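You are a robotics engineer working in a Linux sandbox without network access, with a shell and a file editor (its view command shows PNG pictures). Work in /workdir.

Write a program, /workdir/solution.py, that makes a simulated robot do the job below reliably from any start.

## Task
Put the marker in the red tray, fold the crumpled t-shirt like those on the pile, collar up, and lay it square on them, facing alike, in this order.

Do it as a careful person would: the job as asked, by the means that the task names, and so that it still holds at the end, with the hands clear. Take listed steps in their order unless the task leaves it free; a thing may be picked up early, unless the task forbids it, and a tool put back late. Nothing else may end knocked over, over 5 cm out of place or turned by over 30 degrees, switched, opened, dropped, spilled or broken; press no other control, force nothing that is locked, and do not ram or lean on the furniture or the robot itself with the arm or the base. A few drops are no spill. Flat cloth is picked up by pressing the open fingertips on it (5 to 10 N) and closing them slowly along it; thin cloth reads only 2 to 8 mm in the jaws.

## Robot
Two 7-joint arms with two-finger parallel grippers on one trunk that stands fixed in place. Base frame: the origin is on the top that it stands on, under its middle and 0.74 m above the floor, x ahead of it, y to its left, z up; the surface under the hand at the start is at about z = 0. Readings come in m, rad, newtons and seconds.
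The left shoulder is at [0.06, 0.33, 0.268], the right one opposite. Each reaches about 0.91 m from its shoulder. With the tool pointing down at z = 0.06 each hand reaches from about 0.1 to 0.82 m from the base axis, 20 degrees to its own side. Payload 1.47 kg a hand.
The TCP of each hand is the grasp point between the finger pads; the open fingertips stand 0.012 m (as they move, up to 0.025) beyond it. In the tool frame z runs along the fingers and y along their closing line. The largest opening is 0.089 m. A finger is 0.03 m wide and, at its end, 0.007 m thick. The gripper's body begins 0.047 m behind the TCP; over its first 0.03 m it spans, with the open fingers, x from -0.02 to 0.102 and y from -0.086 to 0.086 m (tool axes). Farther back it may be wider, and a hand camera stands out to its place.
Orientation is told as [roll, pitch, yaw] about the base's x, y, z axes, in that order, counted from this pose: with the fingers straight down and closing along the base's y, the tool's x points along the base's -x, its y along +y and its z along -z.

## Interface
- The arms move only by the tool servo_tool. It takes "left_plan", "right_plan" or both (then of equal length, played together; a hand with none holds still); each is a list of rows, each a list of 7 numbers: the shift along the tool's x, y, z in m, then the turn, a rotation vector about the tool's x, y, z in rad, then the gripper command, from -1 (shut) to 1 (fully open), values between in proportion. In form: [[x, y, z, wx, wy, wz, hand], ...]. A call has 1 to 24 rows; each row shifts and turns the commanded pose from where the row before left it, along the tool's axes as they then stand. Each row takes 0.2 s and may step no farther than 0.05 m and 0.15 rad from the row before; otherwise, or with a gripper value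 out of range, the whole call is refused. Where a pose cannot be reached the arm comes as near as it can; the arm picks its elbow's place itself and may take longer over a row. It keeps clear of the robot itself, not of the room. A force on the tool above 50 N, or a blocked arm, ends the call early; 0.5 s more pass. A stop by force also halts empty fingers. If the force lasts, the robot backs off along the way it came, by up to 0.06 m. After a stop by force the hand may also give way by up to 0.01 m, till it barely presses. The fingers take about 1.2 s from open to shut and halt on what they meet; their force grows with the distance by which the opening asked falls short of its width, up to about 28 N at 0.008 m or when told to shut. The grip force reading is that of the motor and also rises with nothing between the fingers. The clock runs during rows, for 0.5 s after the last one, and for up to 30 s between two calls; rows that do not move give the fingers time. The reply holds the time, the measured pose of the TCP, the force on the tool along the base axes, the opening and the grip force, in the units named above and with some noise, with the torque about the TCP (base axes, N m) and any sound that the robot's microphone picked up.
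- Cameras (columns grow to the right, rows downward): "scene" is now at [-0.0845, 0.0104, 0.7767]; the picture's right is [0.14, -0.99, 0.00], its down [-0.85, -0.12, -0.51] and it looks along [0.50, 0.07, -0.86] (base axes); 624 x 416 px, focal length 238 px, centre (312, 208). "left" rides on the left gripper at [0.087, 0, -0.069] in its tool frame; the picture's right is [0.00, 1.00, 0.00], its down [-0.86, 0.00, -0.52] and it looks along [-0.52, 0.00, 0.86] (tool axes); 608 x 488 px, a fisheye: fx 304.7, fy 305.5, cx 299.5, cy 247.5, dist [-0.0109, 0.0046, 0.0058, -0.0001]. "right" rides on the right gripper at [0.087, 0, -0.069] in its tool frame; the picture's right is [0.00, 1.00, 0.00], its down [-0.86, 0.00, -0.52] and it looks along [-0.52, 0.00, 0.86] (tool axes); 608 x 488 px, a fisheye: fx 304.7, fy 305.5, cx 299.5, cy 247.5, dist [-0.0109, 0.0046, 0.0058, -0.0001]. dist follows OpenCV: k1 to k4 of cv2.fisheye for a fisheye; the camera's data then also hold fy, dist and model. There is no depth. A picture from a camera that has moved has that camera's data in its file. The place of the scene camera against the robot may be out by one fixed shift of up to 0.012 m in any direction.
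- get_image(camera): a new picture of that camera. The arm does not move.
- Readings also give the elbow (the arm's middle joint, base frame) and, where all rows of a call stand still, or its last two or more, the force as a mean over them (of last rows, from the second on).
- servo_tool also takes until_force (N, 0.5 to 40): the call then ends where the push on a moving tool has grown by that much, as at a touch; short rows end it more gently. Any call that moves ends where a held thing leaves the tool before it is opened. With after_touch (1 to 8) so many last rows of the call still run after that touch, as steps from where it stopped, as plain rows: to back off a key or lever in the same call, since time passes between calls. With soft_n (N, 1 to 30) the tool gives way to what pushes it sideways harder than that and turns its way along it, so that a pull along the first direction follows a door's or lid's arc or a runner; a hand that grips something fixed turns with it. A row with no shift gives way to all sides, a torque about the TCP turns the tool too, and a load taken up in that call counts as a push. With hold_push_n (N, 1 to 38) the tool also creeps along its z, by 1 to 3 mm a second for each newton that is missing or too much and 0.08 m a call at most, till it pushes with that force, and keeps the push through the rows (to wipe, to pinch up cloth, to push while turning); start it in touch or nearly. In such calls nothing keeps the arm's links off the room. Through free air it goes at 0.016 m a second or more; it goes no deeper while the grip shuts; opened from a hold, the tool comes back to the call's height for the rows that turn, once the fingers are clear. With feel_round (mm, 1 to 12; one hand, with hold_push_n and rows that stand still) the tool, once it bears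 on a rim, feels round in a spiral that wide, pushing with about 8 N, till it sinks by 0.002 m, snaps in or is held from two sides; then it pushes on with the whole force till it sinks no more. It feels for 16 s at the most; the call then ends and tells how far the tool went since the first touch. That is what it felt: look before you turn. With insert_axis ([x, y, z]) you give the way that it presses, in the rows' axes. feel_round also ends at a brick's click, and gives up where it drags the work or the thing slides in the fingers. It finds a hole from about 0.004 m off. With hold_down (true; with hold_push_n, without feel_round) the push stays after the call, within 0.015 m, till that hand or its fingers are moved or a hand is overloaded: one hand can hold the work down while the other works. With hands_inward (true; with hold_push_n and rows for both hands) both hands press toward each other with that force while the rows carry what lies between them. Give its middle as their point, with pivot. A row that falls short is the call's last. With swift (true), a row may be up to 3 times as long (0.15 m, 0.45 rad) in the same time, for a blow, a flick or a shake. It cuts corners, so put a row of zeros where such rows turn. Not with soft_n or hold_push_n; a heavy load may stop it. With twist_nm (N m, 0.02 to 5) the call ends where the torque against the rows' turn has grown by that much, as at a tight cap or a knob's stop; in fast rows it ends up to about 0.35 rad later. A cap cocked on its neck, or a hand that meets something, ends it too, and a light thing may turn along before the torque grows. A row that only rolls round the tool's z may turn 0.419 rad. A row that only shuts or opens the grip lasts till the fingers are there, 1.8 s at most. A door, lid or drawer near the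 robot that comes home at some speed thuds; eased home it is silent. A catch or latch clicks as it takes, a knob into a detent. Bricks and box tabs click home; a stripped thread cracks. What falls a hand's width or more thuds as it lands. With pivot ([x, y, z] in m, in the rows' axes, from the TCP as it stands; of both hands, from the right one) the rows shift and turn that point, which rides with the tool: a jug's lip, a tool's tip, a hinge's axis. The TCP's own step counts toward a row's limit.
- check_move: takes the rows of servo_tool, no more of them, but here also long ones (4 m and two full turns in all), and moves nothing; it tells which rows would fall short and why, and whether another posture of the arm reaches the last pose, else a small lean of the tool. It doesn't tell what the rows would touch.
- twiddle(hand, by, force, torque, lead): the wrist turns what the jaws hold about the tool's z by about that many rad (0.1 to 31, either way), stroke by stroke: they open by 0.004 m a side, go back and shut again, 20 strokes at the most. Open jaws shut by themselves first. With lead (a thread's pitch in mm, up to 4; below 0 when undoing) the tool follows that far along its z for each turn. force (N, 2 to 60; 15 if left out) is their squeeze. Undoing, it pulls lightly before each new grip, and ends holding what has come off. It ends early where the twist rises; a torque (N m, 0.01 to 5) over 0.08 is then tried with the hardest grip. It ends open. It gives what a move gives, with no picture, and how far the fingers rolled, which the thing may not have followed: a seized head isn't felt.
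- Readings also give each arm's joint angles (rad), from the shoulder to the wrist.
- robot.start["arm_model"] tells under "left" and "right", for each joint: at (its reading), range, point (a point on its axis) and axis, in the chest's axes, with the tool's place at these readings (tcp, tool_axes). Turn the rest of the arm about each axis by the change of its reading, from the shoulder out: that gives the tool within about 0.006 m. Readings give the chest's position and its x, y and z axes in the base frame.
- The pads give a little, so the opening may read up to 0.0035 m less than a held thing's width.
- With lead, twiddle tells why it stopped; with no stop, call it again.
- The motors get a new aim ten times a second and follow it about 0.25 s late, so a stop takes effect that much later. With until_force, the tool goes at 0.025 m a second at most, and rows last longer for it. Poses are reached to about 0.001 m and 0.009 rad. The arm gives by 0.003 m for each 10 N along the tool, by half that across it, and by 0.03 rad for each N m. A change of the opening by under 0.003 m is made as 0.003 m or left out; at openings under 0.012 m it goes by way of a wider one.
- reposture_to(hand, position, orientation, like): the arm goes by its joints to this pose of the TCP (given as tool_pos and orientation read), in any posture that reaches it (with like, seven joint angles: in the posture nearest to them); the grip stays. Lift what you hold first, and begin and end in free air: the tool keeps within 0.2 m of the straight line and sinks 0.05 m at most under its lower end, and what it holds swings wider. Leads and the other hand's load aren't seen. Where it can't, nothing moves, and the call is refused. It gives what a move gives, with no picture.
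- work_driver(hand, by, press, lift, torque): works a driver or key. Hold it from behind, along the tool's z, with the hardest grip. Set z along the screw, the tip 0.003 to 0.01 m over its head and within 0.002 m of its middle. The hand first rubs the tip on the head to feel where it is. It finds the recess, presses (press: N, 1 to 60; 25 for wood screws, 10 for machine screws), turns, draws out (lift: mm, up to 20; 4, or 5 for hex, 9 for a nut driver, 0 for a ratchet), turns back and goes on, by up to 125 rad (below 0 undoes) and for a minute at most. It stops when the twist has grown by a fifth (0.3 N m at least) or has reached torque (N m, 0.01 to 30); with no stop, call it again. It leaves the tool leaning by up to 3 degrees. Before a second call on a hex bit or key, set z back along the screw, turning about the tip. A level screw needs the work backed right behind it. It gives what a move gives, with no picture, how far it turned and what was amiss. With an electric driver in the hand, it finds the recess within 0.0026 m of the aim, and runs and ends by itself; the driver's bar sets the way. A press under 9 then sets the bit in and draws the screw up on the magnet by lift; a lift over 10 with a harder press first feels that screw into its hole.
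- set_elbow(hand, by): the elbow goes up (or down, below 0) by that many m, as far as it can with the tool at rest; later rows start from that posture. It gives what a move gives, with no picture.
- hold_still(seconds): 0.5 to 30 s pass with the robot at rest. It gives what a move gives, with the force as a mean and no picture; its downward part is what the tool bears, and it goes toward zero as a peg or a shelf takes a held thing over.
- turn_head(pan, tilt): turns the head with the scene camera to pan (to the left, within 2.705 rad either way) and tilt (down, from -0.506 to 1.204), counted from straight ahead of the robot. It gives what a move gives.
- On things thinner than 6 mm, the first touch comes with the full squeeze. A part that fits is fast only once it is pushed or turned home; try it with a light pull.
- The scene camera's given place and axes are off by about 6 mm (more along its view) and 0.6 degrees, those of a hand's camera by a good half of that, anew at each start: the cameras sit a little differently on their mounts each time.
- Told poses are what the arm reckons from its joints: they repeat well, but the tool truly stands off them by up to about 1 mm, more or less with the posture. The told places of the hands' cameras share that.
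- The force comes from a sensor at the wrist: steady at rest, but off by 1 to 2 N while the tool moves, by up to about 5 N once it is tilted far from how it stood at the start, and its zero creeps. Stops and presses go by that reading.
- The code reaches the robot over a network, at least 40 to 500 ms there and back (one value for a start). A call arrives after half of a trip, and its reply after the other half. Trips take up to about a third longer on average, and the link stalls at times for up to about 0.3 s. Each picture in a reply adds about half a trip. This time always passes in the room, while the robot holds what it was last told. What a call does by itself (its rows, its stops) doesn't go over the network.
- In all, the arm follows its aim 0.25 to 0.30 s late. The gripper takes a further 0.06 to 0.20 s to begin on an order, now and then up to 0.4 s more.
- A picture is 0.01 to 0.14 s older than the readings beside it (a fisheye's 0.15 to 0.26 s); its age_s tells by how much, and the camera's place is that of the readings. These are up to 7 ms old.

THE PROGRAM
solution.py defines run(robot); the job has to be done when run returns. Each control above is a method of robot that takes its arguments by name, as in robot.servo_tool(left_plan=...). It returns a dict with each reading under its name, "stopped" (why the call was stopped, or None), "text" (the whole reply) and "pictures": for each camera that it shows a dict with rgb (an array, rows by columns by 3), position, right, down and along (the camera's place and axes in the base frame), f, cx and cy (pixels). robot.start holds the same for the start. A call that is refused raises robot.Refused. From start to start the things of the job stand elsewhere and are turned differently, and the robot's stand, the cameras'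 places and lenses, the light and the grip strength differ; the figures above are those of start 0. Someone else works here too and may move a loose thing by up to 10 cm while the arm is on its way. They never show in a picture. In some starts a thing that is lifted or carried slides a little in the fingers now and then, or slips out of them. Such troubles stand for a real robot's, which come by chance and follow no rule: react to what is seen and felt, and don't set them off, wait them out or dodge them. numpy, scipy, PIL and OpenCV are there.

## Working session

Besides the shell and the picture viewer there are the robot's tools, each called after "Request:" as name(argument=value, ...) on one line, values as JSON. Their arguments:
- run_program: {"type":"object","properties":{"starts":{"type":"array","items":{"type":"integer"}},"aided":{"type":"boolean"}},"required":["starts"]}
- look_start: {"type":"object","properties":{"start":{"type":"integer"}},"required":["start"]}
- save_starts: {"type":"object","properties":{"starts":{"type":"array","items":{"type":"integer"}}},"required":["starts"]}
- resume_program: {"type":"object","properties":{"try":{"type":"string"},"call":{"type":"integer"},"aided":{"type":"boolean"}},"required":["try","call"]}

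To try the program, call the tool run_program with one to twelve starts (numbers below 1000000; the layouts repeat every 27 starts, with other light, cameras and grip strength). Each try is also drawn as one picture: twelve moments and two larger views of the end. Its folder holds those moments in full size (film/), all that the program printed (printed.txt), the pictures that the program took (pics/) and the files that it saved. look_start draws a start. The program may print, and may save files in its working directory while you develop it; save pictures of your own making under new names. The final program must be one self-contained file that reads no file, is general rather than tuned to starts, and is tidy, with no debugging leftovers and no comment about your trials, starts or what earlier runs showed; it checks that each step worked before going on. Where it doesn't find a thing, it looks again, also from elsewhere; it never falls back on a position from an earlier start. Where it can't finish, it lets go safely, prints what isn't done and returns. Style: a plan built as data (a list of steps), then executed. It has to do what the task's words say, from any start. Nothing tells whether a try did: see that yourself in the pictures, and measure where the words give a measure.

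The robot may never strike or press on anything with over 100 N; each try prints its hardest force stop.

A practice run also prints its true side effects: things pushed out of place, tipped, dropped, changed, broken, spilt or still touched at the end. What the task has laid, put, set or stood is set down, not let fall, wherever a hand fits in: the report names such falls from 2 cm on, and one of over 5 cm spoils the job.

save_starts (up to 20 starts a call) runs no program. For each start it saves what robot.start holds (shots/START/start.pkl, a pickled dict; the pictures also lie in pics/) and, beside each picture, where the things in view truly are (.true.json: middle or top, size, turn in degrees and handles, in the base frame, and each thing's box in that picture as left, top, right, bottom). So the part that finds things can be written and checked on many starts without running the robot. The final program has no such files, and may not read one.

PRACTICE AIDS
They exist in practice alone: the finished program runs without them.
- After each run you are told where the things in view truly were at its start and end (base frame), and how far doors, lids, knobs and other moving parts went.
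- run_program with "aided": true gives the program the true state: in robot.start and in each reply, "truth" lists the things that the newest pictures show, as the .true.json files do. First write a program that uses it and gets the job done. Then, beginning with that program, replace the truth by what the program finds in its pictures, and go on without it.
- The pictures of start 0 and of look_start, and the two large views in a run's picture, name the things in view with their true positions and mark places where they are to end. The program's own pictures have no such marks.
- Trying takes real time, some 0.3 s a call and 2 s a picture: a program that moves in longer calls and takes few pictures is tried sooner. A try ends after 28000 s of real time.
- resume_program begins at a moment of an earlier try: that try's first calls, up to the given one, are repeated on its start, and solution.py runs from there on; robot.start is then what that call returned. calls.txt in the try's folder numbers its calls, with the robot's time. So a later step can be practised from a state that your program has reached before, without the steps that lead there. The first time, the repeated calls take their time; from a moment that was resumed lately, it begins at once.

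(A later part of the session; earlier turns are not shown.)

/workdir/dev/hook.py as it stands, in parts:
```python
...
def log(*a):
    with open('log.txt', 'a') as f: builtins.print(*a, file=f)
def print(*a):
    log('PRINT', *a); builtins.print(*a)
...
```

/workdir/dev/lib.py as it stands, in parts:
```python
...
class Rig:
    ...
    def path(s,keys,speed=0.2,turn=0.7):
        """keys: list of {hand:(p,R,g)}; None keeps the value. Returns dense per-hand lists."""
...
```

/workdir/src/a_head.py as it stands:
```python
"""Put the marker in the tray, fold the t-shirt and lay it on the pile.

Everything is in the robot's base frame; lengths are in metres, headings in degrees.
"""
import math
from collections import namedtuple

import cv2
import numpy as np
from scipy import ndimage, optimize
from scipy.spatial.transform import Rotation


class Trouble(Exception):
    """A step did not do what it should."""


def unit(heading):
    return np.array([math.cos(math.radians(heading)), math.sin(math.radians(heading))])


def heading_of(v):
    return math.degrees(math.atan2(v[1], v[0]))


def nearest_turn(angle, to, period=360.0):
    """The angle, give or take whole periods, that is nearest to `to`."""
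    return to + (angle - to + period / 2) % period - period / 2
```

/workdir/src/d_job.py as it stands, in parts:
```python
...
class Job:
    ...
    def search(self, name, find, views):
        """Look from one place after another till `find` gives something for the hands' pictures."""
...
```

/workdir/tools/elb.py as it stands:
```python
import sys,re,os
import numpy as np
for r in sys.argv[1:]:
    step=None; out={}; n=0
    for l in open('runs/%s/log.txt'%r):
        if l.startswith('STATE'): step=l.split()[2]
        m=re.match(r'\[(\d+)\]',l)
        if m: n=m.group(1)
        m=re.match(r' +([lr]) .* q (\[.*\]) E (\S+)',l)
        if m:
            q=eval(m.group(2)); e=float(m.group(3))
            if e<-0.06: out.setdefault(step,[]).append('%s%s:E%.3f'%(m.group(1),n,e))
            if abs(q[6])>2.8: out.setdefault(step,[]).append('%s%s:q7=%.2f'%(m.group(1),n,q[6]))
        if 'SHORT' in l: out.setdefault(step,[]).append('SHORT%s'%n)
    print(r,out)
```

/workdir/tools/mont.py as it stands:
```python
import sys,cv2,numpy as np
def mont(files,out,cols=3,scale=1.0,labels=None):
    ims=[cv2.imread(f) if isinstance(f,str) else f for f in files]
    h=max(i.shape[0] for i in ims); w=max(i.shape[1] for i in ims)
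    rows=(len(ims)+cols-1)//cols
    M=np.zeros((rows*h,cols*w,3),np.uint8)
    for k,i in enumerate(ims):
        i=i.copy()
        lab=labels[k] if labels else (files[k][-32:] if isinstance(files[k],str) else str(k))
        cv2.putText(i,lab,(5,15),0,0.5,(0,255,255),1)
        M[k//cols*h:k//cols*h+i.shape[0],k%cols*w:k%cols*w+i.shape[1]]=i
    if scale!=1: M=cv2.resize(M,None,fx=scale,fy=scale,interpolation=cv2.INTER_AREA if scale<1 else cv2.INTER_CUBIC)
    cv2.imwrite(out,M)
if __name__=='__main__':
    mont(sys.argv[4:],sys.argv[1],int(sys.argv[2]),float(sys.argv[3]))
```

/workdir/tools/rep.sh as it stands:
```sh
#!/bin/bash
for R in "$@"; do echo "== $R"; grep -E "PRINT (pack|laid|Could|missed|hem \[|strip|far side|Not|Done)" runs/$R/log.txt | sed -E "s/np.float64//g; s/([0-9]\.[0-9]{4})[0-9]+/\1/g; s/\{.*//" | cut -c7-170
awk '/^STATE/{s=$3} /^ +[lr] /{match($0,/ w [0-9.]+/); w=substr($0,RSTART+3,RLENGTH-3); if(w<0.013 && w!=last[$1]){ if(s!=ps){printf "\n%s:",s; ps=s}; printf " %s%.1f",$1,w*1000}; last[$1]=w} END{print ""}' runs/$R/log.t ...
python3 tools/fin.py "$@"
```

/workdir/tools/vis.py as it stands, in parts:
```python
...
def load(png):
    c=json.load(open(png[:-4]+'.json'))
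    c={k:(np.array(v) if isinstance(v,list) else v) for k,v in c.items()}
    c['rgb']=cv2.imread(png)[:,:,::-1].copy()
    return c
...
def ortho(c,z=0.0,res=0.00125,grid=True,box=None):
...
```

```bash
cd /workdir; tools/rep.sh 041_start301 041_start298; sed -n '/STATE .* lift_shoulders/,/STATE .* return_tray/p' runs/041_start301/log.txt | grep -v ^STATE | cut -c1-200; python3 tools/gap.py 041_start301 041_start298 040_start280 039_start275 | tail -30
```

```text
== 041_start301
far side [ 0.258  -0.1621] 87.5922 1.0 [0.1327 0.1176]
strip [ 0.2535 -0.1619] 85.4033 0.2509 
hem [0.3079 0.2289] 91.8982 0.2424 90.8781
Could not fold the shirt in half: a move was stopped: stopped in row 2 (left hand): the arm was blocked (arm near the other arm); the commanded pose is now the meas
Not done: fold the shirt in half; measure the folded shirt; draw the pile within reach; take hold of the folded shirt; lift it; lay it on the pile; see that it lies
;take_heap: l8.4 r5.1;shake_out: l7.6 r4.4;take_hem: l4.4;spread: l4.0 r4.7 r4.4;haul_in: l4.7 r6.1 l4.4 r5.1;fold_far_side: l4.0 r3.6;lift_shoulders: l4.0 r4.0 l3.6 r3.6;
041_start301 {}
== 041_start298
far side [ 0.2544 -0.1604] 84.6227 1.0 [0.1352 0.1334]
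strip [ 0.2569 -0.1606] 83.3099 0.255 
missed 
hem [0.3392 0.193 ] 96.9913 0.2615 95.2767
packet [0.3473 0.0663] -86.6037 0.3366 0.2801
laid [0.0103 0.0024] 2.1103 stack [ 0.0089 -0.0022] -0.0006 0.0153
Done: the marker is in the tray, and the shirt lies folded on the pile.
;take_heap: l8.4 r4.2;shake_out: l7.6;take_hem: l5.3;spread: l4.9 r3.4;fold_far_side: l2.3 r3.0;lift_shoulders: l3.4 r0.0 r2.7 l3.0 r2.3;fold_in_half: l3.4;take_packet: l8.0 r9.5;lift_packet: l6.8 r8.0;lay_packet: r7.2;
041_start298 {'fetch_pile': ['l98:q7=-2.99', 'l99:q7=-3.04']}
[83] pic c083_left 0.189
[84] pic c084_right 0.214
PRINT strip [ 0.2535 -0.1619] 85.40337444411895 0.25094 {'left': array([ 0.355 , -0.1099]), 'right': array([ 0.1642, -0.0995])}
[85] servo_tool rows=17 t=186.7 real=1108 
      l [0.3548, -0.111, 0.06] [0.0, 0.0, 175.0] F [-0.4, 0.0, 0.3] w 0.03 q [0.46, 0.5, 0.56, 1.98, -0.38, 0.76, 1.16] E 0.2088
      r [0.1631, -0.1009, 0.0587] [0.0, 0.0, 175.0] F [0.4, 0.0, -0.4] w 0.0296 q [0.94, -0.42, 0.26, 3.0, 0.2, 0.56, 1.1] E 0.006
[86] servo_tool rows=3 t=189.2 real=1127 stopped in row 3 (left hand): the force on the tool changed by as much as was asked; the commanded pose now lies on the row's line, as far along as th
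      l [0.3559, -0.1112, 0.0299] [-0.0, 0.0, 175.0] F [0.1, 0.5, 2.4] w 0.03 q [0.49, 0.56, 0.52, 1.98, -0.42, 0.71, 1.19] E 0.2199
[87] servo_tool rows=3 t=191.6 real=1152 stopped in row 3 (right hand): the force on the tool changed by as much as was asked; the commanded pose now lies on the row's line, as far along as t
      r [0.1636, -0.1, 0.0298] [0.0, 0.0, 175.0] F [0.6, 0.0, 2.0] w 0.0296 q [0.92, -0.27, 0.28, 3.01, 0.19, 0.39, 1.1] E 0.0309
[88] servo_tool rows=2 t=194.1 real=1187 
      l [0.3559, -0.1102, 0.03] [-0.0, 0.0, 175.0] F [-0.7, 0.9, 3.1] w 0.004 q [0.49, 0.56, 0.52, 1.98, -0.43, 0.7, 1.19] E 0.219
      r [0.1638, -0.1005, 0.0295] [0.0, 0.0, 175.0] F [-0.2, 0.5, 3.2] w 0.004 q [0.92, -0.27, 0.29, 3.01, 0.18, 0.39, 1.11] E 0.0309
[89] servo_tool rows=13 t=198.2 real=1244 
      l [0.4201, -0.1316, 0.4143] [6.0, 4.0, -178.0] F [0.0, 0.1, -0.4] w 0.0036 q [0.23, 0.57, 1.16, 1.05, -0.56, 1.69, 1.22] E 0.219
      r [0.2235, -0.1394, 0.4124] [15.0, -13.0, -180.0] F [0.5, 0.3, -1.1] w 0.0036 q [0.8, -0.41, 0.04, 1.87, 0.01, 2.03, 0.81] E 0.0121
[90] pic c090_scene 0.088
[91] pic c091_left 0.194
[92] pic c092_right 0.196
PRINT hem [0.3079 0.2289] 91.89822352799744 0.24244444444444443 90.87811158430571
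[93] servo_tool rows=18 t=204.3 real=1319 
      l [0.4105, 0.2226, 0.0529] [0.0, 0.0, -178.0] F [-0.1, 0.2, 0.0] w 0.0036 q [-1.28, 0.51, 1.5, 2.57, -0.83, 0.72, 0.93] E 0.152
      r [0.2055, 0.2101, 0.051] [0.0, 0.0, -178.0] F [0.3, -0.4, -0.5] w 0.0036 q [1.05, 0.55, 0.28, 1.85, -0.21, 0.77, 1.42] E 0.1441
[94] servo_tool rows=1 t=206.0 real=1337 
      l [0.4105, 0.2226, 0.053] [0.0, 0.0, -178.0] F [-0.2, 0.5, 0.1] w 0.0296 q [-1.28, 0.51, 1.5, 2.57, -0.83, 0.72, 0.93] E 0.152
      r [0.2056, 0.2098, 0.0515] [0.0, 0.0, -178.0] F [0.0, 0.3, 0.2] w 0.0296 q [1.05, 0.55, 0.28, 1.86, -0.21, 0.77, 1.42] E 0.1441
[95] servo_tool rows=6 t=208.3 real=1359 stopped in row 2 (left hand): the arm was blocked (arm near the other arm); the commanded pose is now the measured one
      l [0.4107, 0.2252, 0.0527] [0.0, 0.0, -178.0] F [-0.2, 0.0, -0.2] w 0.0296 q [-0.87, 0.02, 1.15, 2.62, -0.03, 0.51, 0.34] E 0.114
      r [0.2053, 0.2133, 0.0516] [0.0, 0.0, -178.0] F [-0.2, 0.2, -0.2] w 0.0296 q [1.06, 0.56, 0.28, 1.84, -0.21, 0.78, 1.42] E 0.1441
PRINT Could not fold the shirt in half: a move was stopped: stopped in row 2 (left hand): the arm was blocked (arm near the other arm); the commanded pose is now the measured one.
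[96] servo_tool rows=1 t=209.7 real=1372 
      l [0.4107, 0.2247, 0.0527] [0.0, 0.0, -178.0] F [0.1, -0.2, -0.1] w 0.0395 q [-0.87, 0.02, 1.15, 2.62, -0.03, 0.51, 0.34] E 0.114
      r [0.2057, 0.2127, 0.0514] [0.0, 0.0, -178.0] F [-0.2, 0.2, 0.0] w 0.0395 q [1.05, 0.56, 0.28, 1.84, -0.21, 0.78, 1.42] E 0.145
[97] servo_tool rows=6 t=212.9 real=1402 
      l [0.4098, 0.2248, 0.2752] [0.0, 0.0, -178.0] F [-0.2, 0.1, 0.3] w 0.0395 q [0.26, -0.38, 0.03, 2.28, 0.01, 1.24, 0.31] E 0.0011
      r [0.2057, 0.2121, 0.2741] [0.0, 0.0, -178.0] F [0.1, 0.1, -0.5] w 0.0395 q [1.02, 0.31, 0.34, 1.53, -0.11, 1.32, 1.35] E 0.116
041_start301 85:lift_shou (0.04, 4, 5); 87:lift_shou (0.039, 4, 5); 88:lift_shou (0.042, 4, 5); 89:lift_shou (0.029, 4, 5); 93:fold_in_h (0.05, 4, 5); 94:fold_in_h (0.052, 4, 5); 95:fold_in_h (0.059, 4, 5); 96:fold_in_h (0.054, 4, 5); 97:fold_in_h (0.02, 2, 3)
041_start298 75:lift_shou (0.042, 4, 5); 77:lift_shou (0.043, 4, 5); 78:lift_shou (0.039, 4, 5); 79:lift_shou (0.038, 4, 5); 80:lift_shou (0.04, 3, 5); 81:lift_shou (0.041, 4, 5); 82:lift_shou (0.039, 4, 5); 83:lift_shou (0.038, 4, 5); 84:lift_shou (0.024, 4, 5); 88:fold_in_h (0.049, 4, 5); 89:fold_in_h (0.049, 4, 5); 90:fold_in_h (0.036, 2, 3)
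040_start280 86:lift_shou (0.051, 4, 5); 88:lift_shou (0.057, 4, 5); 90:lift_shou (0.043, 4, 5); 96:fold_in_h (0.04, 2, 3)
039_start275 85:lift_shou (0.048, 4, 5); 87:lift_shou (0.052, 4, 5); 88:lift_shou (0.05, 4, 5); 89:lift_shou (0.039, 4, 5); 95:fold_in_h (0.028, 2, 2); 119:take_pack (0.047, 0, 5); 121:take_pack (0.048, 0, 5); 122:take_pack (0.04, 0, 5); 123:take_pack (0.047, 0, 5); 133:lay_packe (0.053, 0, 5); 134:lay_packe (0.053, 0, 5)
```

View /workdir/v/m1.png

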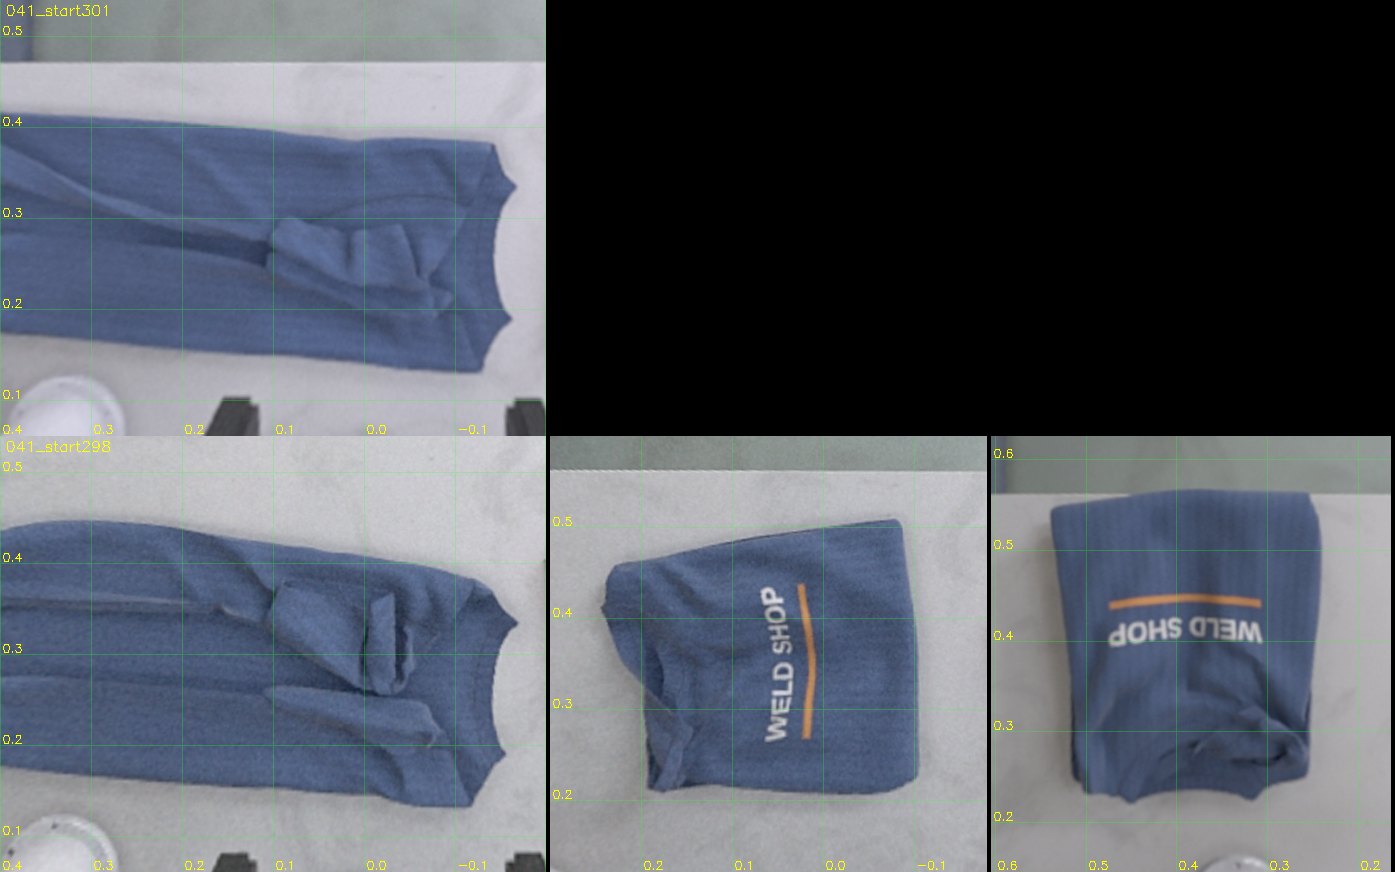

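```bash
cd /workdir; for r in 040_start280 039_start275 040_start283 039_start271 041_start298; do echo == $r; sed -n '/STATE .* lift_shoulders/,/STATE .* measure_packet/p' runs/$r/log.txt | grep -E "^ +l |PRINT (miss|strip)" | cut -c7-170 | sed -E 's/ F \[[^]]*\]//'; done; cat tools/gap.py; cat tools/gik.py | head -50
```

```text
== 040_start280
strip [ 0.2469 -0.1492] 84.9046132431984 [0.2579 0.2163] {'left': array([ 0.3531, -0.1065]), 'right': array([ 0.1469, -0.0891])}
l [0.3532, -0.1072, 0.0585] [-0.0, 0.0, 175.0] w 0.0409 q [0.47, 0.49, 0.55, 2.0, -0.37, 0.75, 1.15] E 0.2059
l [0.3546, -0.1072, 0.0297] [0.0, 0.0, 175.0] w 0.0395 q [0.49, 0.55, 0.51, 2.0, -0.41, 0.7, 1.17] E 0.2171
l [0.3541, -0.108, 0.03] [-0.0, -0.0, 175.0] w 0.0065 q [0.49, 0.55, 0.51, 1.99, -0.41, 0.7, 1.17] E 0.218
l [0.4233, -0.135, 0.4139] [6.0, 5.0, -178.0] w 0.0061 q [0.37, 0.46, 0.84, 1.06, -0.37, 1.62, 1.12] E 0.1961
l [0.4473, 0.1883, 0.0533] [0.0, -0.0, -179.0] w 0.0061 q [-0.33, 0.17, 0.66, 2.45, -0.2, 0.56, 0.51] E 0.156
l [0.4472, 0.1887, 0.0532] [0.0, -0.0, -179.0] w 0.03 q [-0.33, 0.17, 0.66, 2.45, -0.2, 0.56, 0.51] E 0.156
l [0.4456, 0.2632, 0.1047] [0.0, 0.0, -179.0] w 0.03 q [-0.45, -0.07, 0.62, 2.5, 0.06, 0.7, 0.14] E 0.093
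l [0.3983, 0.4396, 0.445] [0.0, 2.0, -180.0] w 0.03 q [-0.57, -0.37, 0.18, 1.78, 0.08, 1.7, -0.39] E 0.016
== 039_start275
strip [ 0.242  -0.1595] 84.60991392350533 [0.2433 0.2479] {'left': array([ 0.3481, -0.1213]), 'right': array([ 0.1483, -0.0985])}
l [0.3484, -0.1223, 0.06] [0.0, 0.0, 175.0] w 0.0403 q [0.49, 0.52, 0.56, 1.95, -0.38, 0.78, 1.17] E 0.2089
l [0.3491, -0.1222, 0.0293] [0.0, 0.0, 175.0] w 0.0403 q [0.52, 0.58, 0.51, 1.96, -0.43, 0.71, 1.2] E 0.2189
l [0.3485, -0.1222, 0.0304] [-0.0, -0.0, 175.0] w 0.0072 q [0.52, 0.58, 0.52, 1.95, -0.42, 0.72, 1.19] E 0.2201
l [0.4264, -0.1347, 0.4143] [6.0, 5.0, -177.0] w 0.0067 q [0.35, 0.48, 0.89, 1.04, -0.4, 1.63, 1.14] E 0.2011
l [0.4219, 0.206, 0.0523] [0.0, 0.0, -175.0] w 0.0067 q [-0.3, 0.07, 0.62, 2.56, -0.08, 0.52, 0.48] E 0.1288
l [0.4218, 0.206, 0.0525] [0.0, 0.0, -175.0] w 0.0296 q [-0.3, 0.07, 0.62, 2.56, -0.08, 0.52, 0.48] E 0.1288
l [0.4159, 0.2794, 0.1047] [0.0, 0.0, -175.0] w 0.0296 q [-0.45, -0.2, 0.61, 2.61, 0.17, 0.7, 0.1] E 0.0599
l [0.3983, 0.4402, 0.4444] [0.0, 2.0, 180.0] w 0.0296 q [-0.56, -0.37, 0.17, 1.78, 0.08, 1.69, -0.39] E 0.015
== 040_start283
strip [ 0.2598 -0.129 ] 83.24554210781238 [0.2596 0.2566] {'left': array([ 0.363 , -0.0909]), 'right': array([ 0.1581, -0.0526])}
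l [0.3634, -0.0915, 0.0594] [0.0, 0.0, 173.0] w 0.0412 q [0.55, 0.44, 0.42, 2.03, -0.26, 0.72, 1.01] E 0.192
l [0.3642, -0.0918, 0.0289] [-0.0, 0.0, 173.0] w 0.0404 q [0.58, 0.5, 0.38, 2.03, -0.31, 0.66, 1.05] E 0.2031
l [0.3647, -0.0916, 0.0294] [-0.0, 0.0, 173.0] w 0.0036 q [0.57, 0.5, 0.39, 2.03, -0.3, 0.66, 1.04] E 0.204
l [0.4863, -0.1305, 0.4132] [12.0, 9.0, -173.0] w 0.0032 q [0.56, 0.4, 0.39, 1.09, -0.17, 1.42, 1.01] E 0.1829
l [0.4651, 0.1953, 0.0529] [0.0, 0.0, -172.0] w 0.0032 q [0.15, 0.17, 0.17, 2.41, -0.05, 0.56, 0.5] E 0.1589
l [0.4656, 0.1954, 0.0529] [-0.0, 0.0, -171.0] w 0.0304 q [0.15, 0.18, 0.16, 2.4, -0.06, 0.56, 0.52] E 0.1599
l [0.4545, 0.2684, 0.105] [-0.0, 0.0, -171.0] w 0.0304 q [0.05, -0.04, 0.1, 2.47, 0.0, 0.7, 0.3] E 0.1007
l [0.3988, 0.441, 0.4444] [0.0, 2.0, 180.0] w 0.0304 q [-0.12, -0.37, -0.15, 1.78, -0.04, 1.69, -0.27] E 0.0029
== 039_start271
strip [ 0.2611 -0.1544] 84.2523544798882 [0.2339 0.2595] {'left': array([ 0.3605, -0.1152]), 'right': array([ 0.1778, -0.1028])}
l [0.3611, -0.1149, 0.0609] [-0.0, -0.0, 175.0] w 0.0412 q [0.55, 0.5, 0.46, 1.95, -0.3, 0.77, 1.09] E 0.202
l [0.3617, -0.1153, 0.029] [-0.0, 0.0, 175.0] w 0.0384 q [0.58, 0.56, 0.42, 1.95, -0.35, 0.7, 1.12] E 0.2119
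l [0.3618, -0.1153, 0.0294] [-0.0, 0.0, 175.0] w 0.0028 q [0.58, 0.56, 0.42, 1.95, -0.35, 0.7, 1.12] E 0.2121
l [0.4729, -0.1199, 0.4143] [10.0, 7.0, -172.0] w 0.0024 q [0.21, 0.52, 1.02, 1.07, -0.5, 1.55, 1.19] E 0.217
l [0.4363, 0.2197, 0.0528] [0.0, 0.0, -173.0] w 0.0024 q [-0.72, 0.15, 0.98, 2.53, -0.23, 0.54, 0.57] E 0.143
l [0.4363, 0.2197, 0.0529] [0.0, 0.0, -173.0] w 0.0296 q [-0.72, 0.15, 0.98, 2.53, -0.23, 0.54, 0.57] E 0.143
l [0.4275, 0.2927, 0.1054] [0.0, 0.0, -173.0] w 0.0296 q [-0.85, -0.22, 0.96, 2.57, 0.29, 0.72, 0.0] E 0.0691
l [0.3991, 0.4401, 0.4441] [0.0, 2.0, -180.0] w 0.0296 q [-0.88, -0.4, 0.4, 1.78, 0.18, 1.7, -0.48] E 0.031
l [0.3988, 0.4405, 0.4444] [0.0, 2.0, 180.0] w 0.0296 q [-0.3, -0.36, -0.01, 1.78, 0.0, 1.69, -0.32] E 0.0081
== 041_start298
strip [ 0.2569 -0.1606] 83.30998542462385 0.255 {'left': array([ 0.3552, -0.1037]), 'right': array([ 0.1637, -0.0883])}
l [0.3549, -0.104, 0.0594] [-0.0, 0.0, 173.0] w 0.0296 q [0.51, 0.47, 0.49, 2.0, -0.32, 0.74, 1.08] E 0.199
l [0.3547, -0.1041, 0.0305] [-0.0, 0.0, 173.0] w 0.0296 q [0.54, 0.53, 0.45, 2.01, -0.36, 0.68, 1.1] E 0.2091
l [0.3548, -0.1041, 0.0306] [-0.0, 0.0, 173.0] w 0.0034 q [0.55, 0.53, 0.45, 2.01, -0.36, 0.68, 1.11] E 0.2089
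missed {'right': (array([ 0.1651, -0.0763]), 173.30998542462385, 83.30998542462385)}
l [0.4773, -0.1274, 0.4133] [10.0, 8.0, -173.0] w 0.003 q [0.34, 0.48, 0.79, 1.05, -0.38, 1.51, 1.12] E 0.2061
l [0.4414, 0.1899, 0.0524] [0.0, 0.0, -173.0] w 0.0034 q [-0.27, 0.15, 0.61, 2.48, -0.16, 0.55, 0.59] E 0.1501
l [0.4414, 0.1898, 0.0525] [0.0, 0.0, -173.0] w 0.0304 q [-0.27, 0.15, 0.61, 2.48, -0.16, 0.55, 0.59] E 0.1501
l [0.4324, 0.2641, 0.1045] [0.0, 0.0, -173.0] w 0.0304 q [-0.37, -0.12, 0.55, 2.55, 0.1, 0.69, 0.22] E 0.0792
l [0.3973, 0.4399, 0.4443] [0.0, 2.0, -180.0] w 0.0304 q [-0.52, -0.37, 0.14, 1.79, 0.07, 1.69, -0.38] E 0.013
import sys,re; sys.path.insert(0,'/workdir/dev'); import numpy as np
from lib import Arm,MODEL
arm={h:Arm(MODEL[h]) for h in MODEL}
def seg(a,b,c,d):
    t=np.linspace(0,1,15)[:,None]; P=a+t*(b-a); Q=c+t*(d-c)
    return np.linalg.norm(P[:,None]-Q[None],axis=2).min()
def links(h,q):
    c,C,P,A=arm[h].fk(np.array(q)); b=P[0]*[1,1,0]
    return [(b,P[0],0.06),(P[0],P[3],0.06),(P[3],P[4],0.05),(P[4],P[6],0.05),(P[6],c-0.06*C[:,2],0.045),(c-0.07*C[:,2],c-0.07*C[:,2]+0.08*C[:,0],0.025),(c-0.06*C[:,2],c+0.02*C[:,2],0.02)]
def gap(ql,qr):
    L,R=links('left',ql),links('right',qr)
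    return min((round(float(seg(a,b,c,d)-r1-r2),3),i1,i2) for i1,(a,b,r1) in enumerate(L) for i2,(c,d,r2) in enumerate(R))
if __name__=='__main__':
  for R in sys.argv[1:]:
    step=None; q={}; out=[]
    for line in open('/workdir/runs/%s/log.txt'%R):
        if line.startswith('STATE'): step=line.split()[2]
        m=re.match(r'\[(\d+)\]',line)
        if m: n=m.group(1)
        m=re.match(r' +([lr]) .* q (\[[^]]*\])',line)
        if m:
            q[m.group(1)]=eval(m.group(2))
            if len(q)==2 and m.group(1)=='r':
                g=gap(q['l'],q['r'])
                if g[0]<0.06: out.append('%s:%s %s'%(n,step[:9],g))
    print(R,'; '.join(out))
import sys; sys.path.insert(0,'tools'); from gap import *
G={}; exec(open('src/a_head.py').read()+open('src/b_see.py').read()+open('src/c_move.py').read(),G)
Box=G['Box']
def ik(h,spot,z,yaw,wish):
    lean=G['needed_lean'](h,np.array([*spot,z]),wish); p,R=G['tool_pose'](np.array([*spot,z,yaw,*lean,0]))
    b=G['heading_of'](np.array([*spot,z])-G['SHOULDERS'][h]); sw,tw=G['JOINT_SENSES'][h]*np.radians([b,b+180-yaw])
    return arm[h].ik(p,R,[sw,-0.2,0,2.0,0,1.3,tw],200)[0]
```

```bash
cd /workdir; sed -n '/STATE .* look_at_far_side/,/STATE .* measure_packet/p' runs/041_start298/log.txt | grep -v ^STATE | cut -c1-175 | sed -E 's/ q \[.*//'; ls runs/041_start298/c0[6-9]*.png
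```

```text
[64] pic c064_left 0.238
[65] pic c065_right 0.21
PRINT seam [0.258 0.258 0.259 0.258 0.257 0.257 0.256 0.255 0.254 0.253]
PRINT far side [ 0.2544 -0.1604] 84.62278392159887 1.0 [0.1352 0.1334]
PRINT short {'left': np.float64(0.0031685300582905696), 'right': np.float64(0.06004647717140271)}
[66] servo_tool rows=15 t=120.4 real=692 
      l [0.5417, 0.4521, 0.0691] [0.0, -0.0, -95.0] F [0.2, 0.2, 0.2] w 0.041
      r [0.5419, -0.0428, 0.0701] [0.0, 0.0, 85.0] F [0.2, 0.1, -0.2] w 0.041
[67] servo_tool rows=3 t=123.2 real=703 stopped in row 3 (left hand): the force on the tool changed by as much as was asked; the commanded pose now lies on the row's line, as 
      l [0.5422, 0.4525, 0.0271] [0.0, -0.0, -95.0] F [-0.6, 0.2, 2.5] w 0.0391
[68] servo_tool rows=3 t=126.0 real=725 stopped in row 3 (right hand): the force on the tool changed by as much as was asked; the commanded pose now lies on the row's line, as
      r [0.5426, -0.0421, 0.0285] [0.0, 0.0, 85.0] F [0.4, 0.2, 1.1] w 0.0384
[69] servo_tool rows=2 t=131.9 real=783 
      l [0.5427, 0.4525, 0.0275] [0.0, -0.0, -95.0] F [-0.1, -0.2, 3.2] w 0.0023
      r [0.5428, -0.0425, 0.0284] [0.0, 0.0, 85.0] F [-0.6, 0.2, 3.4] w 0.003
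[70] servo_tool rows=14 t=135.3 real=815 
      l [0.373, 0.468, 0.0767] [0.0, 0.0, -95.0] F [0.6, 0.0, 0.3] w 0.0023
      r [0.276, -0.0175, 0.0497] [0.0, 0.0, 85.0] F [0.6, 0.2, -0.1] w 0.003
PRINT ease 0.09810229542804276
PRINT ease 0.09810229542804276
[71] servo_tool rows=1 t=137.1 real=829 
      l [0.3728, 0.4677, 0.0767] [0.0, 0.0, -95.0] F [0.1, 0.1, 0.2] w 0.0498
      r [0.276, -0.0176, 0.0497] [0.0, -0.0, 85.0] F [0.4, 0.0, -0.3] w 0.0505
[72] servo_tool rows=20 t=141.8 real=839 
      l [0.3991, 0.4396, 0.4444] [0.0, 2.0, -180.0] F [0.2, 0.3, 0.1] w 0.0498
      r [0.3772, -0.0312, 0.4438] [0.0, 3.0, -180.0] F [0.5, 0.4, -0.1] w 0.0505
[73] pic c073_left 0.228
[74] pic c074_right 0.21
PRINT strip [ 0.2569 -0.1606] 83.30998542462385 0.255 {'left': array([ 0.3552, -0.1037]), 'right': array([ 0.1637, -0.0883])}
[75] servo_tool rows=17 t=146.4 real=848 
      l [0.3549, -0.104, 0.0594] [-0.0, 0.0, 173.0] F [0.2, 0.2, 0.5] w 0.0296
      r [0.1632, -0.0894, 0.0588] [0.0, -0.0, 173.0] F [0.2, 0.0, 0.1] w 0.0293
[76] servo_tool rows=3 t=148.6 real=864 stopped in row 3 (left hand): the force on the tool changed by as much as was asked; the commanded pose now lies on the row's line, as 
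      l [0.3547, -0.1041, 0.0305] [-0.0, 0.0, 173.0] F [0.1, -0.3, 2.6] w 0.0296
[77] servo_tool rows=2 t=150.8 real=885 stopped in row 2 (right hand): the force on the tool changed by as much as was asked; the commanded pose now lies on the row's line, as
      r [0.1632, -0.0887, 0.0301] [0.0, -0.0, 173.0] F [-0.1, 0.1, 2.9] w 0.0293
[78] servo_tool rows=2 t=156.6 real=956 
      l [0.3548, -0.1041, 0.0306] [-0.0, 0.0, 173.0] F [-0.4, 0.6, 3.5] w 0.0034
      r [0.163, -0.0891, 0.0291] [-0.0, 0.0, 173.0] F [0.3, 0.5, 2.6] w 0.0
PRINT missed {'right': (array([ 0.1651, -0.0763]), 173.30998542462385, 83.30998542462385)}
[79] servo_tool rows=1 t=158.1 real=974 
      r [0.1629, -0.089, 0.0294] [-0.0, 0.0, 173.0] F [1.3, 0.0, 3.0] w 0.03
[80] servo_tool rows=2 t=159.1 real=986 
      r [0.1621, -0.0896, 0.0795] [-0.0, 0.0, 173.0] F [0.5, 0.2, -0.4] w 0.03
[81] servo_tool rows=3 t=160.3 real=1001 
      r [0.1645, -0.0772, 0.0598] [0.0, 0.0, 173.0] F [0.5, 0.0, 0.0] w 0.03
[82] servo_tool rows=3 t=162.6 real=1032 stopped in row 3 (right hand): the force on the tool changed by as much as was asked; the commanded pose now lies on the row's line, a
      r [0.1644, -0.0767, 0.0301] [0.0, 0.0, 173.0] F [0.6, 0.0, 2.7] w 0.03
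[83] servo_tool rows=2 t=168.5 real=1110 
      r [0.165, -0.0766, 0.0296] [-0.0, 0.0, 173.0] F [0.6, 0.1, 4.7] w 0.0027
[84] servo_tool rows=13 t=172.8 real=1158 
      l [0.4773, -0.1274, 0.4133] [10.0, 8.0, -173.0] F [0.0, 0.1, -0.5] w 0.003
      r [0.2834, -0.1467, 0.4134] [6.0, -10.0, -174.0] F [1.0, -0.4, -1.3] w 0.0023
[85] pic c085_scene 0.036
[86] pic c086_left 0.24
[87] pic c087_right 0.222
PRINT hem [0.3392 0.193 ] 96.99132191697446 0.26158333333333333 95.27674666349768
[88] servo_tool rows=18 t=178.0 real=1217 
      l [0.4414, 0.1899, 0.0524] [0.0, 0.0, -173.0] F [0.1, 0.0, 0.7] w 0.0034
      r [0.239, 0.1709, 0.0525] [0.0, -0.0, -173.0] F [0.8, -0.4, 0.5] w 0.0023
[89] servo_tool rows=1 t=179.6 real=1235 
      l [0.4414, 0.1898, 0.0525] [0.0, 0.0, -173.0] F [0.2, 0.3, 0.3] w 0.0304
      r [0.239, 0.1708, 0.0526] [0.0, -0.0, -173.0] F [0.3, 0.3, 0.1] w 0.0293
[90] servo_tool rows=6 t=181.4 real=1251 
      l [0.4324, 0.2641, 0.1045] [0.0, 0.0, -173.0] F [0.2, 0.2, 0.0] w 0.0304
      r [0.2299, 0.2438, 0.1045] [0.0, -0.0, -173.0] F [0.3, 0.0, -0.4] w 0.0296
[91] pic c091_right 0.224
[92] servo_tool rows=11 t=184.5 real=1261 
      l [0.3973, 0.4399, 0.4443] [0.0, 2.0, -180.0] F [0.3, 0.2, -0.2] w 0.0304
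      r [0.3806, -0.0311, 0.4436] [-0.0, 3.0, 180.0] F [0.5, 0.1, 0.2] w 0.0296
runs/041_start298/c061_right.png
runs/041_start298/c064_left.png
runs/041_start298/c065_right.png
runs/041_start298/c073_left.png
runs/041_start298/c074_right.png
runs/041_start298/c085_scene.png
runs/041_start298/c086_left.png
runs/041_start298/c087_right.png
runs/041_start298/c091_right.png
runs/041_start298/c093_left.png
runs/041_start298/c094_right.png
runs/041_start298/c096_left.png
```

```bash
cd /workdir; R=runs/041_start298; python3 - <<'EOF'
import sys; sys.path.insert(0,'tools')
from vis import *
R='runs/041_start298/'
def br(i): return np.clip(255*(i/255.)**0.65,0,255).astype(np.uint8)
ims=[br(ortho(load(R+'c065_right.png'),0.006,res=0.0013,box=[0.06,0.62,-0.22,0.38])),br(ortho(load(R+'c074_right.png'),0.008,res=0.0013,box=[0.06,0.62,-0.22,0.38])),
 br(cv2.resize(cv2.imread(R+'c085_scene.png')[20:250,200:450],None,fx=1.85,fy=1.85,interpolation=cv2.INTER_CUBIC)),
 br(cv2.imread(R+'c086_left.png')[50:480,70:530]),br(cv2.imread(R+'c087_right.png')[50:480,70:530]),br(cv2.imread(R+'c091_right.png')[50:480,70:530])]
ims=[cv2.resize(i,(460,430)) for i in ims]
mont(ims,'v/m1.png',3,1,labels=list('abcdef'))
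EOF
```

```text
(no output)
```

View /workdir/v/m1.png

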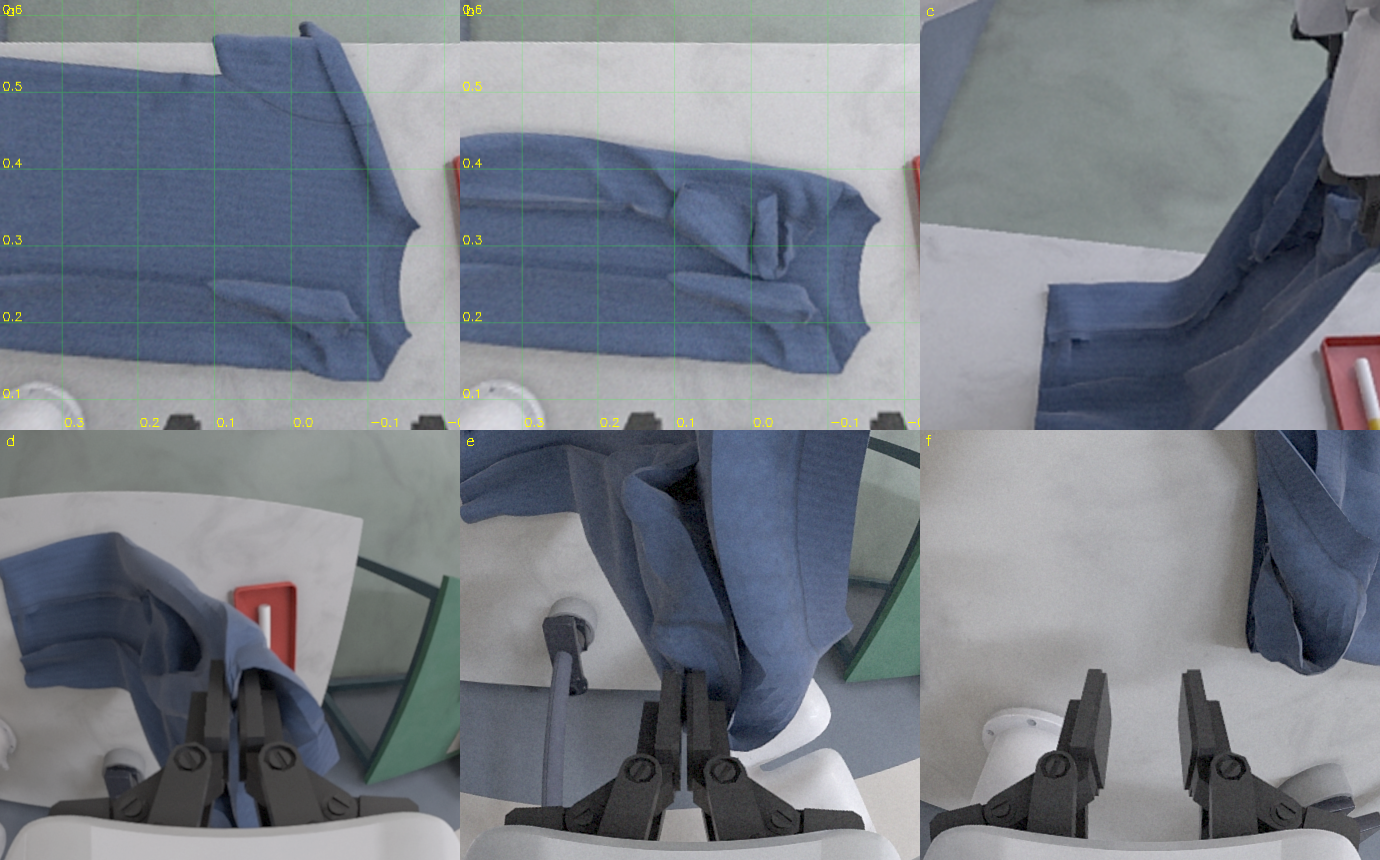

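```bash
cd /workdir; python3 - <<'EOF'
import sys,re,glob; sys.path.insert(0,'tools')
from vis import *
def br(i): return np.clip(255*(i/255.)**0.6,0,255).astype(np.uint8)
ims=[];lab=[]
for r in ['038_start224','039_start271','040_start283','041_start301','040_start280','041_start298']:
    R='runs/'+r; t=open(R+'/log.txt').read(); n=int(re.findall(r'STATE (\d+) fold_in_half',t)[0])
    fs=lambda cam:sorted(x for x in glob.glob(R+'/c*_%s.png'%cam) if int(re.search(r'/c(\d+)_',x).group(1))>n)
    a=[br(cv2.imread(fs('left')[0])[130:420,200:490]),br(cv2.imread(fs('right')[0])[60:420,200:490]),br(cv2.imread(fs('right')[1])[60:420,260:550])]
    ims.append(np.vstack([cv2.resize(x,None,fx=0.8,fy=0.8,interpolation=cv2.INTER_AREA) for x in a])); lab.append(r)
mont(ims,'v/m1.png',6,1,labels=lab)
EOF
ls runs/041_start298/film
```

```text
00_0s.png
01_18s.png
02_45s.png
03_63s.png
04_73s.png
05_90s.png
06_111s.png
07_142s.png
08_168s.png
09_195s.png
10_228s.png
11_266s.png
```

View /workdir/v/m1.png

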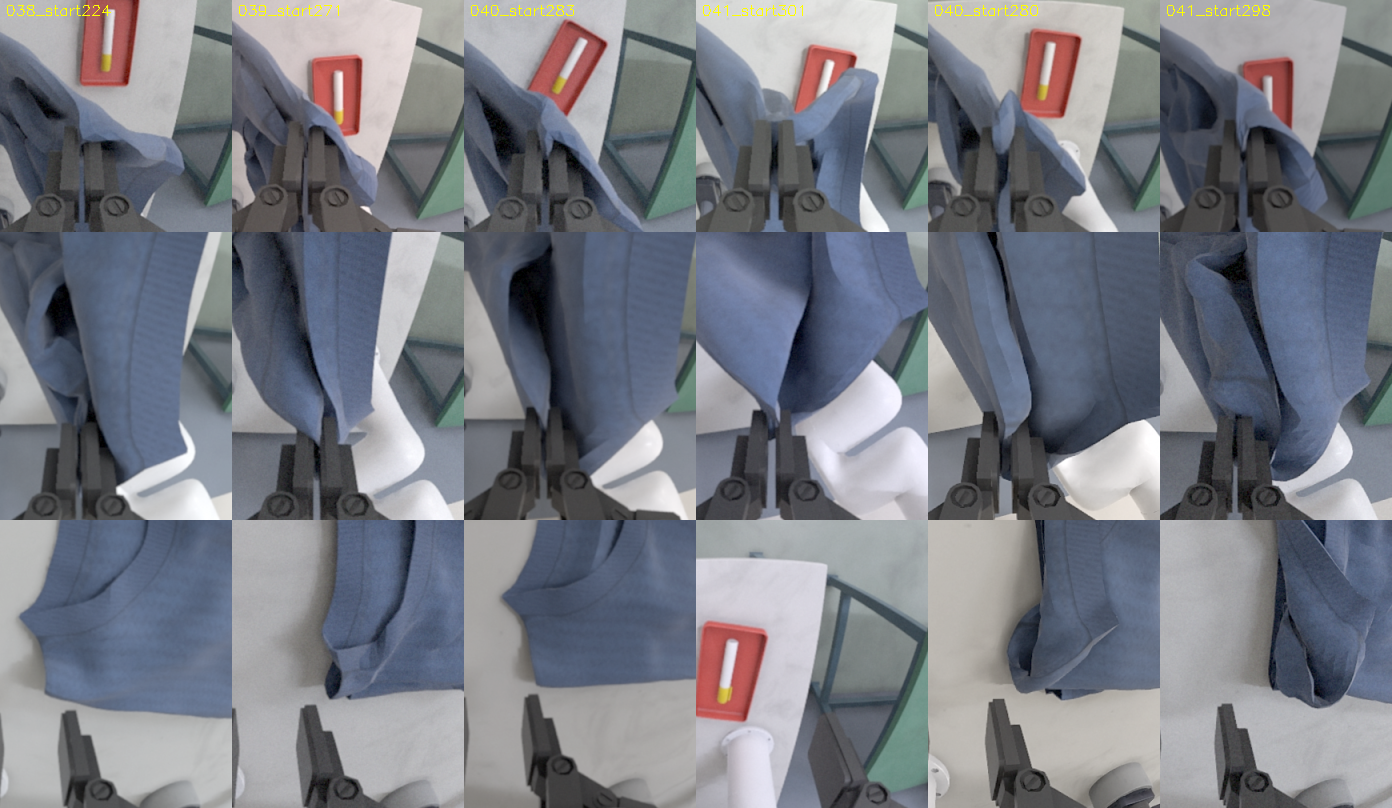

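```bash
cd /workdir; cat > /tmp/g.py <<'EOF'
import sys; sys.path.insert(0,'tools'); from gik import *
for x in (0.30,0.34):
  for z in (0.02,0.08,0.15):
    row=[]
    for y in (0.10,0.16,0.20,0.24,0.28):
        ql=ik('left',np.array([x+0.1025,y]),z,182,np.zeros(2)); qr=ik('right',np.array([x-0.1025,y]),z,182,np.zeros(2))
        row.append('%.2f:%s'%(y,gap(ql,qr)))
    print(x,z,*row)
EOF
python3 /tmp/g.py; for r in 040_start280 039_start275 040_start283 039_start271 041_start298 041_start301; do  sed -n '/STATE .* fold_in_half/,/STATE .* measure_packet/p' runs/$r/log.txt | grep -E "^ +r " | cut -c7-170 | sed -E 's/ F \[[^]]*\]//' | sed -n 3p; done; grep -h "servo_tool" runs/041_start301/calls.txt | tail -1 | cut -c1-200
```

```text
0.3 0.02 0.10:(0.055, 4, 5) 0.16:(0.055, 4, 5) 0.20:(0.055, 4, 5) 0.24:(0.053, 2, 3) 0.28:(0.036, 0, 3)
0.3 0.08 0.10:(0.055, 4, 5) 0.16:(0.055, 4, 5) 0.20:(0.054, 2, 3) 0.24:(0.043, 2, 3) 0.28:(0.032, 2, 3)
0.3 0.15 0.10:(0.055, 4, 5) 0.16:(0.054, 2, 3) 0.20:(0.042, 2, 3) 0.24:(0.029, 2, 3) 0.28:(0.014, 2, 3)
0.34 0.02 0.10:(0.055, 4, 5) 0.16:(0.055, 4, 5) 0.20:(0.055, 4, 5) 0.24:(0.052, 2, 3) 0.28:(0.044, 2, 3)
0.34 0.08 0.10:(0.055, 4, 5) 0.16:(0.055, 4, 5) 0.20:(0.051, 2, 3) 0.24:(0.042, 2, 3) 0.28:(0.031, 2, 3)
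0.34 0.15 0.10:(0.055, 4, 5) 0.16:(0.05, 2, 3) 0.20:(0.04, 2, 3) 0.24:(0.027, 2, 3) 0.28:(0.014, 2, 3)
r [0.2277, 0.2591, 0.1025] [0.0, -0.0, -179.0] w 0.0296 q [1.06, 0.63, 0.3, 1.56, -0.2, 0.99, 1.4] E 0.1508
r [0.2027, 0.2662, 0.1033] [0.0, 0.0, -175.0] w 0.0296 q [1.12, 0.63, 0.28, 1.55, -0.2, 1.0, 1.37] E 0.1401
r [0.2331, 0.2495, 0.1049] [-0.0, 0.0, -171.0] w 0.03 q [1.07, 0.59, 0.26, 1.61, -0.17, 0.96, 1.24] E 0.1459
r [0.2316, 0.2623, 0.1031] [0.0, -0.0, -173.0] w 0.0296 q [1.25, 0.62, 0.05, 1.54, -0.03, 0.99, 1.18] E 0.1249
r [0.2299, 0.2438, 0.1045] [0.0, -0.0, -173.0] w 0.0296 q [1.16, 0.56, 0.15, 1.63, -0.09, 0.96, 1.22] E 0.1343
r [0.2053, 0.2133, 0.0516] [0.0, 0.0, -178.0] w 0.0296 q [1.06, 0.56, 0.28, 1.84, -0.21, 0.78, 1.42] E 0.1441
105 232.1 s servo_tool
```

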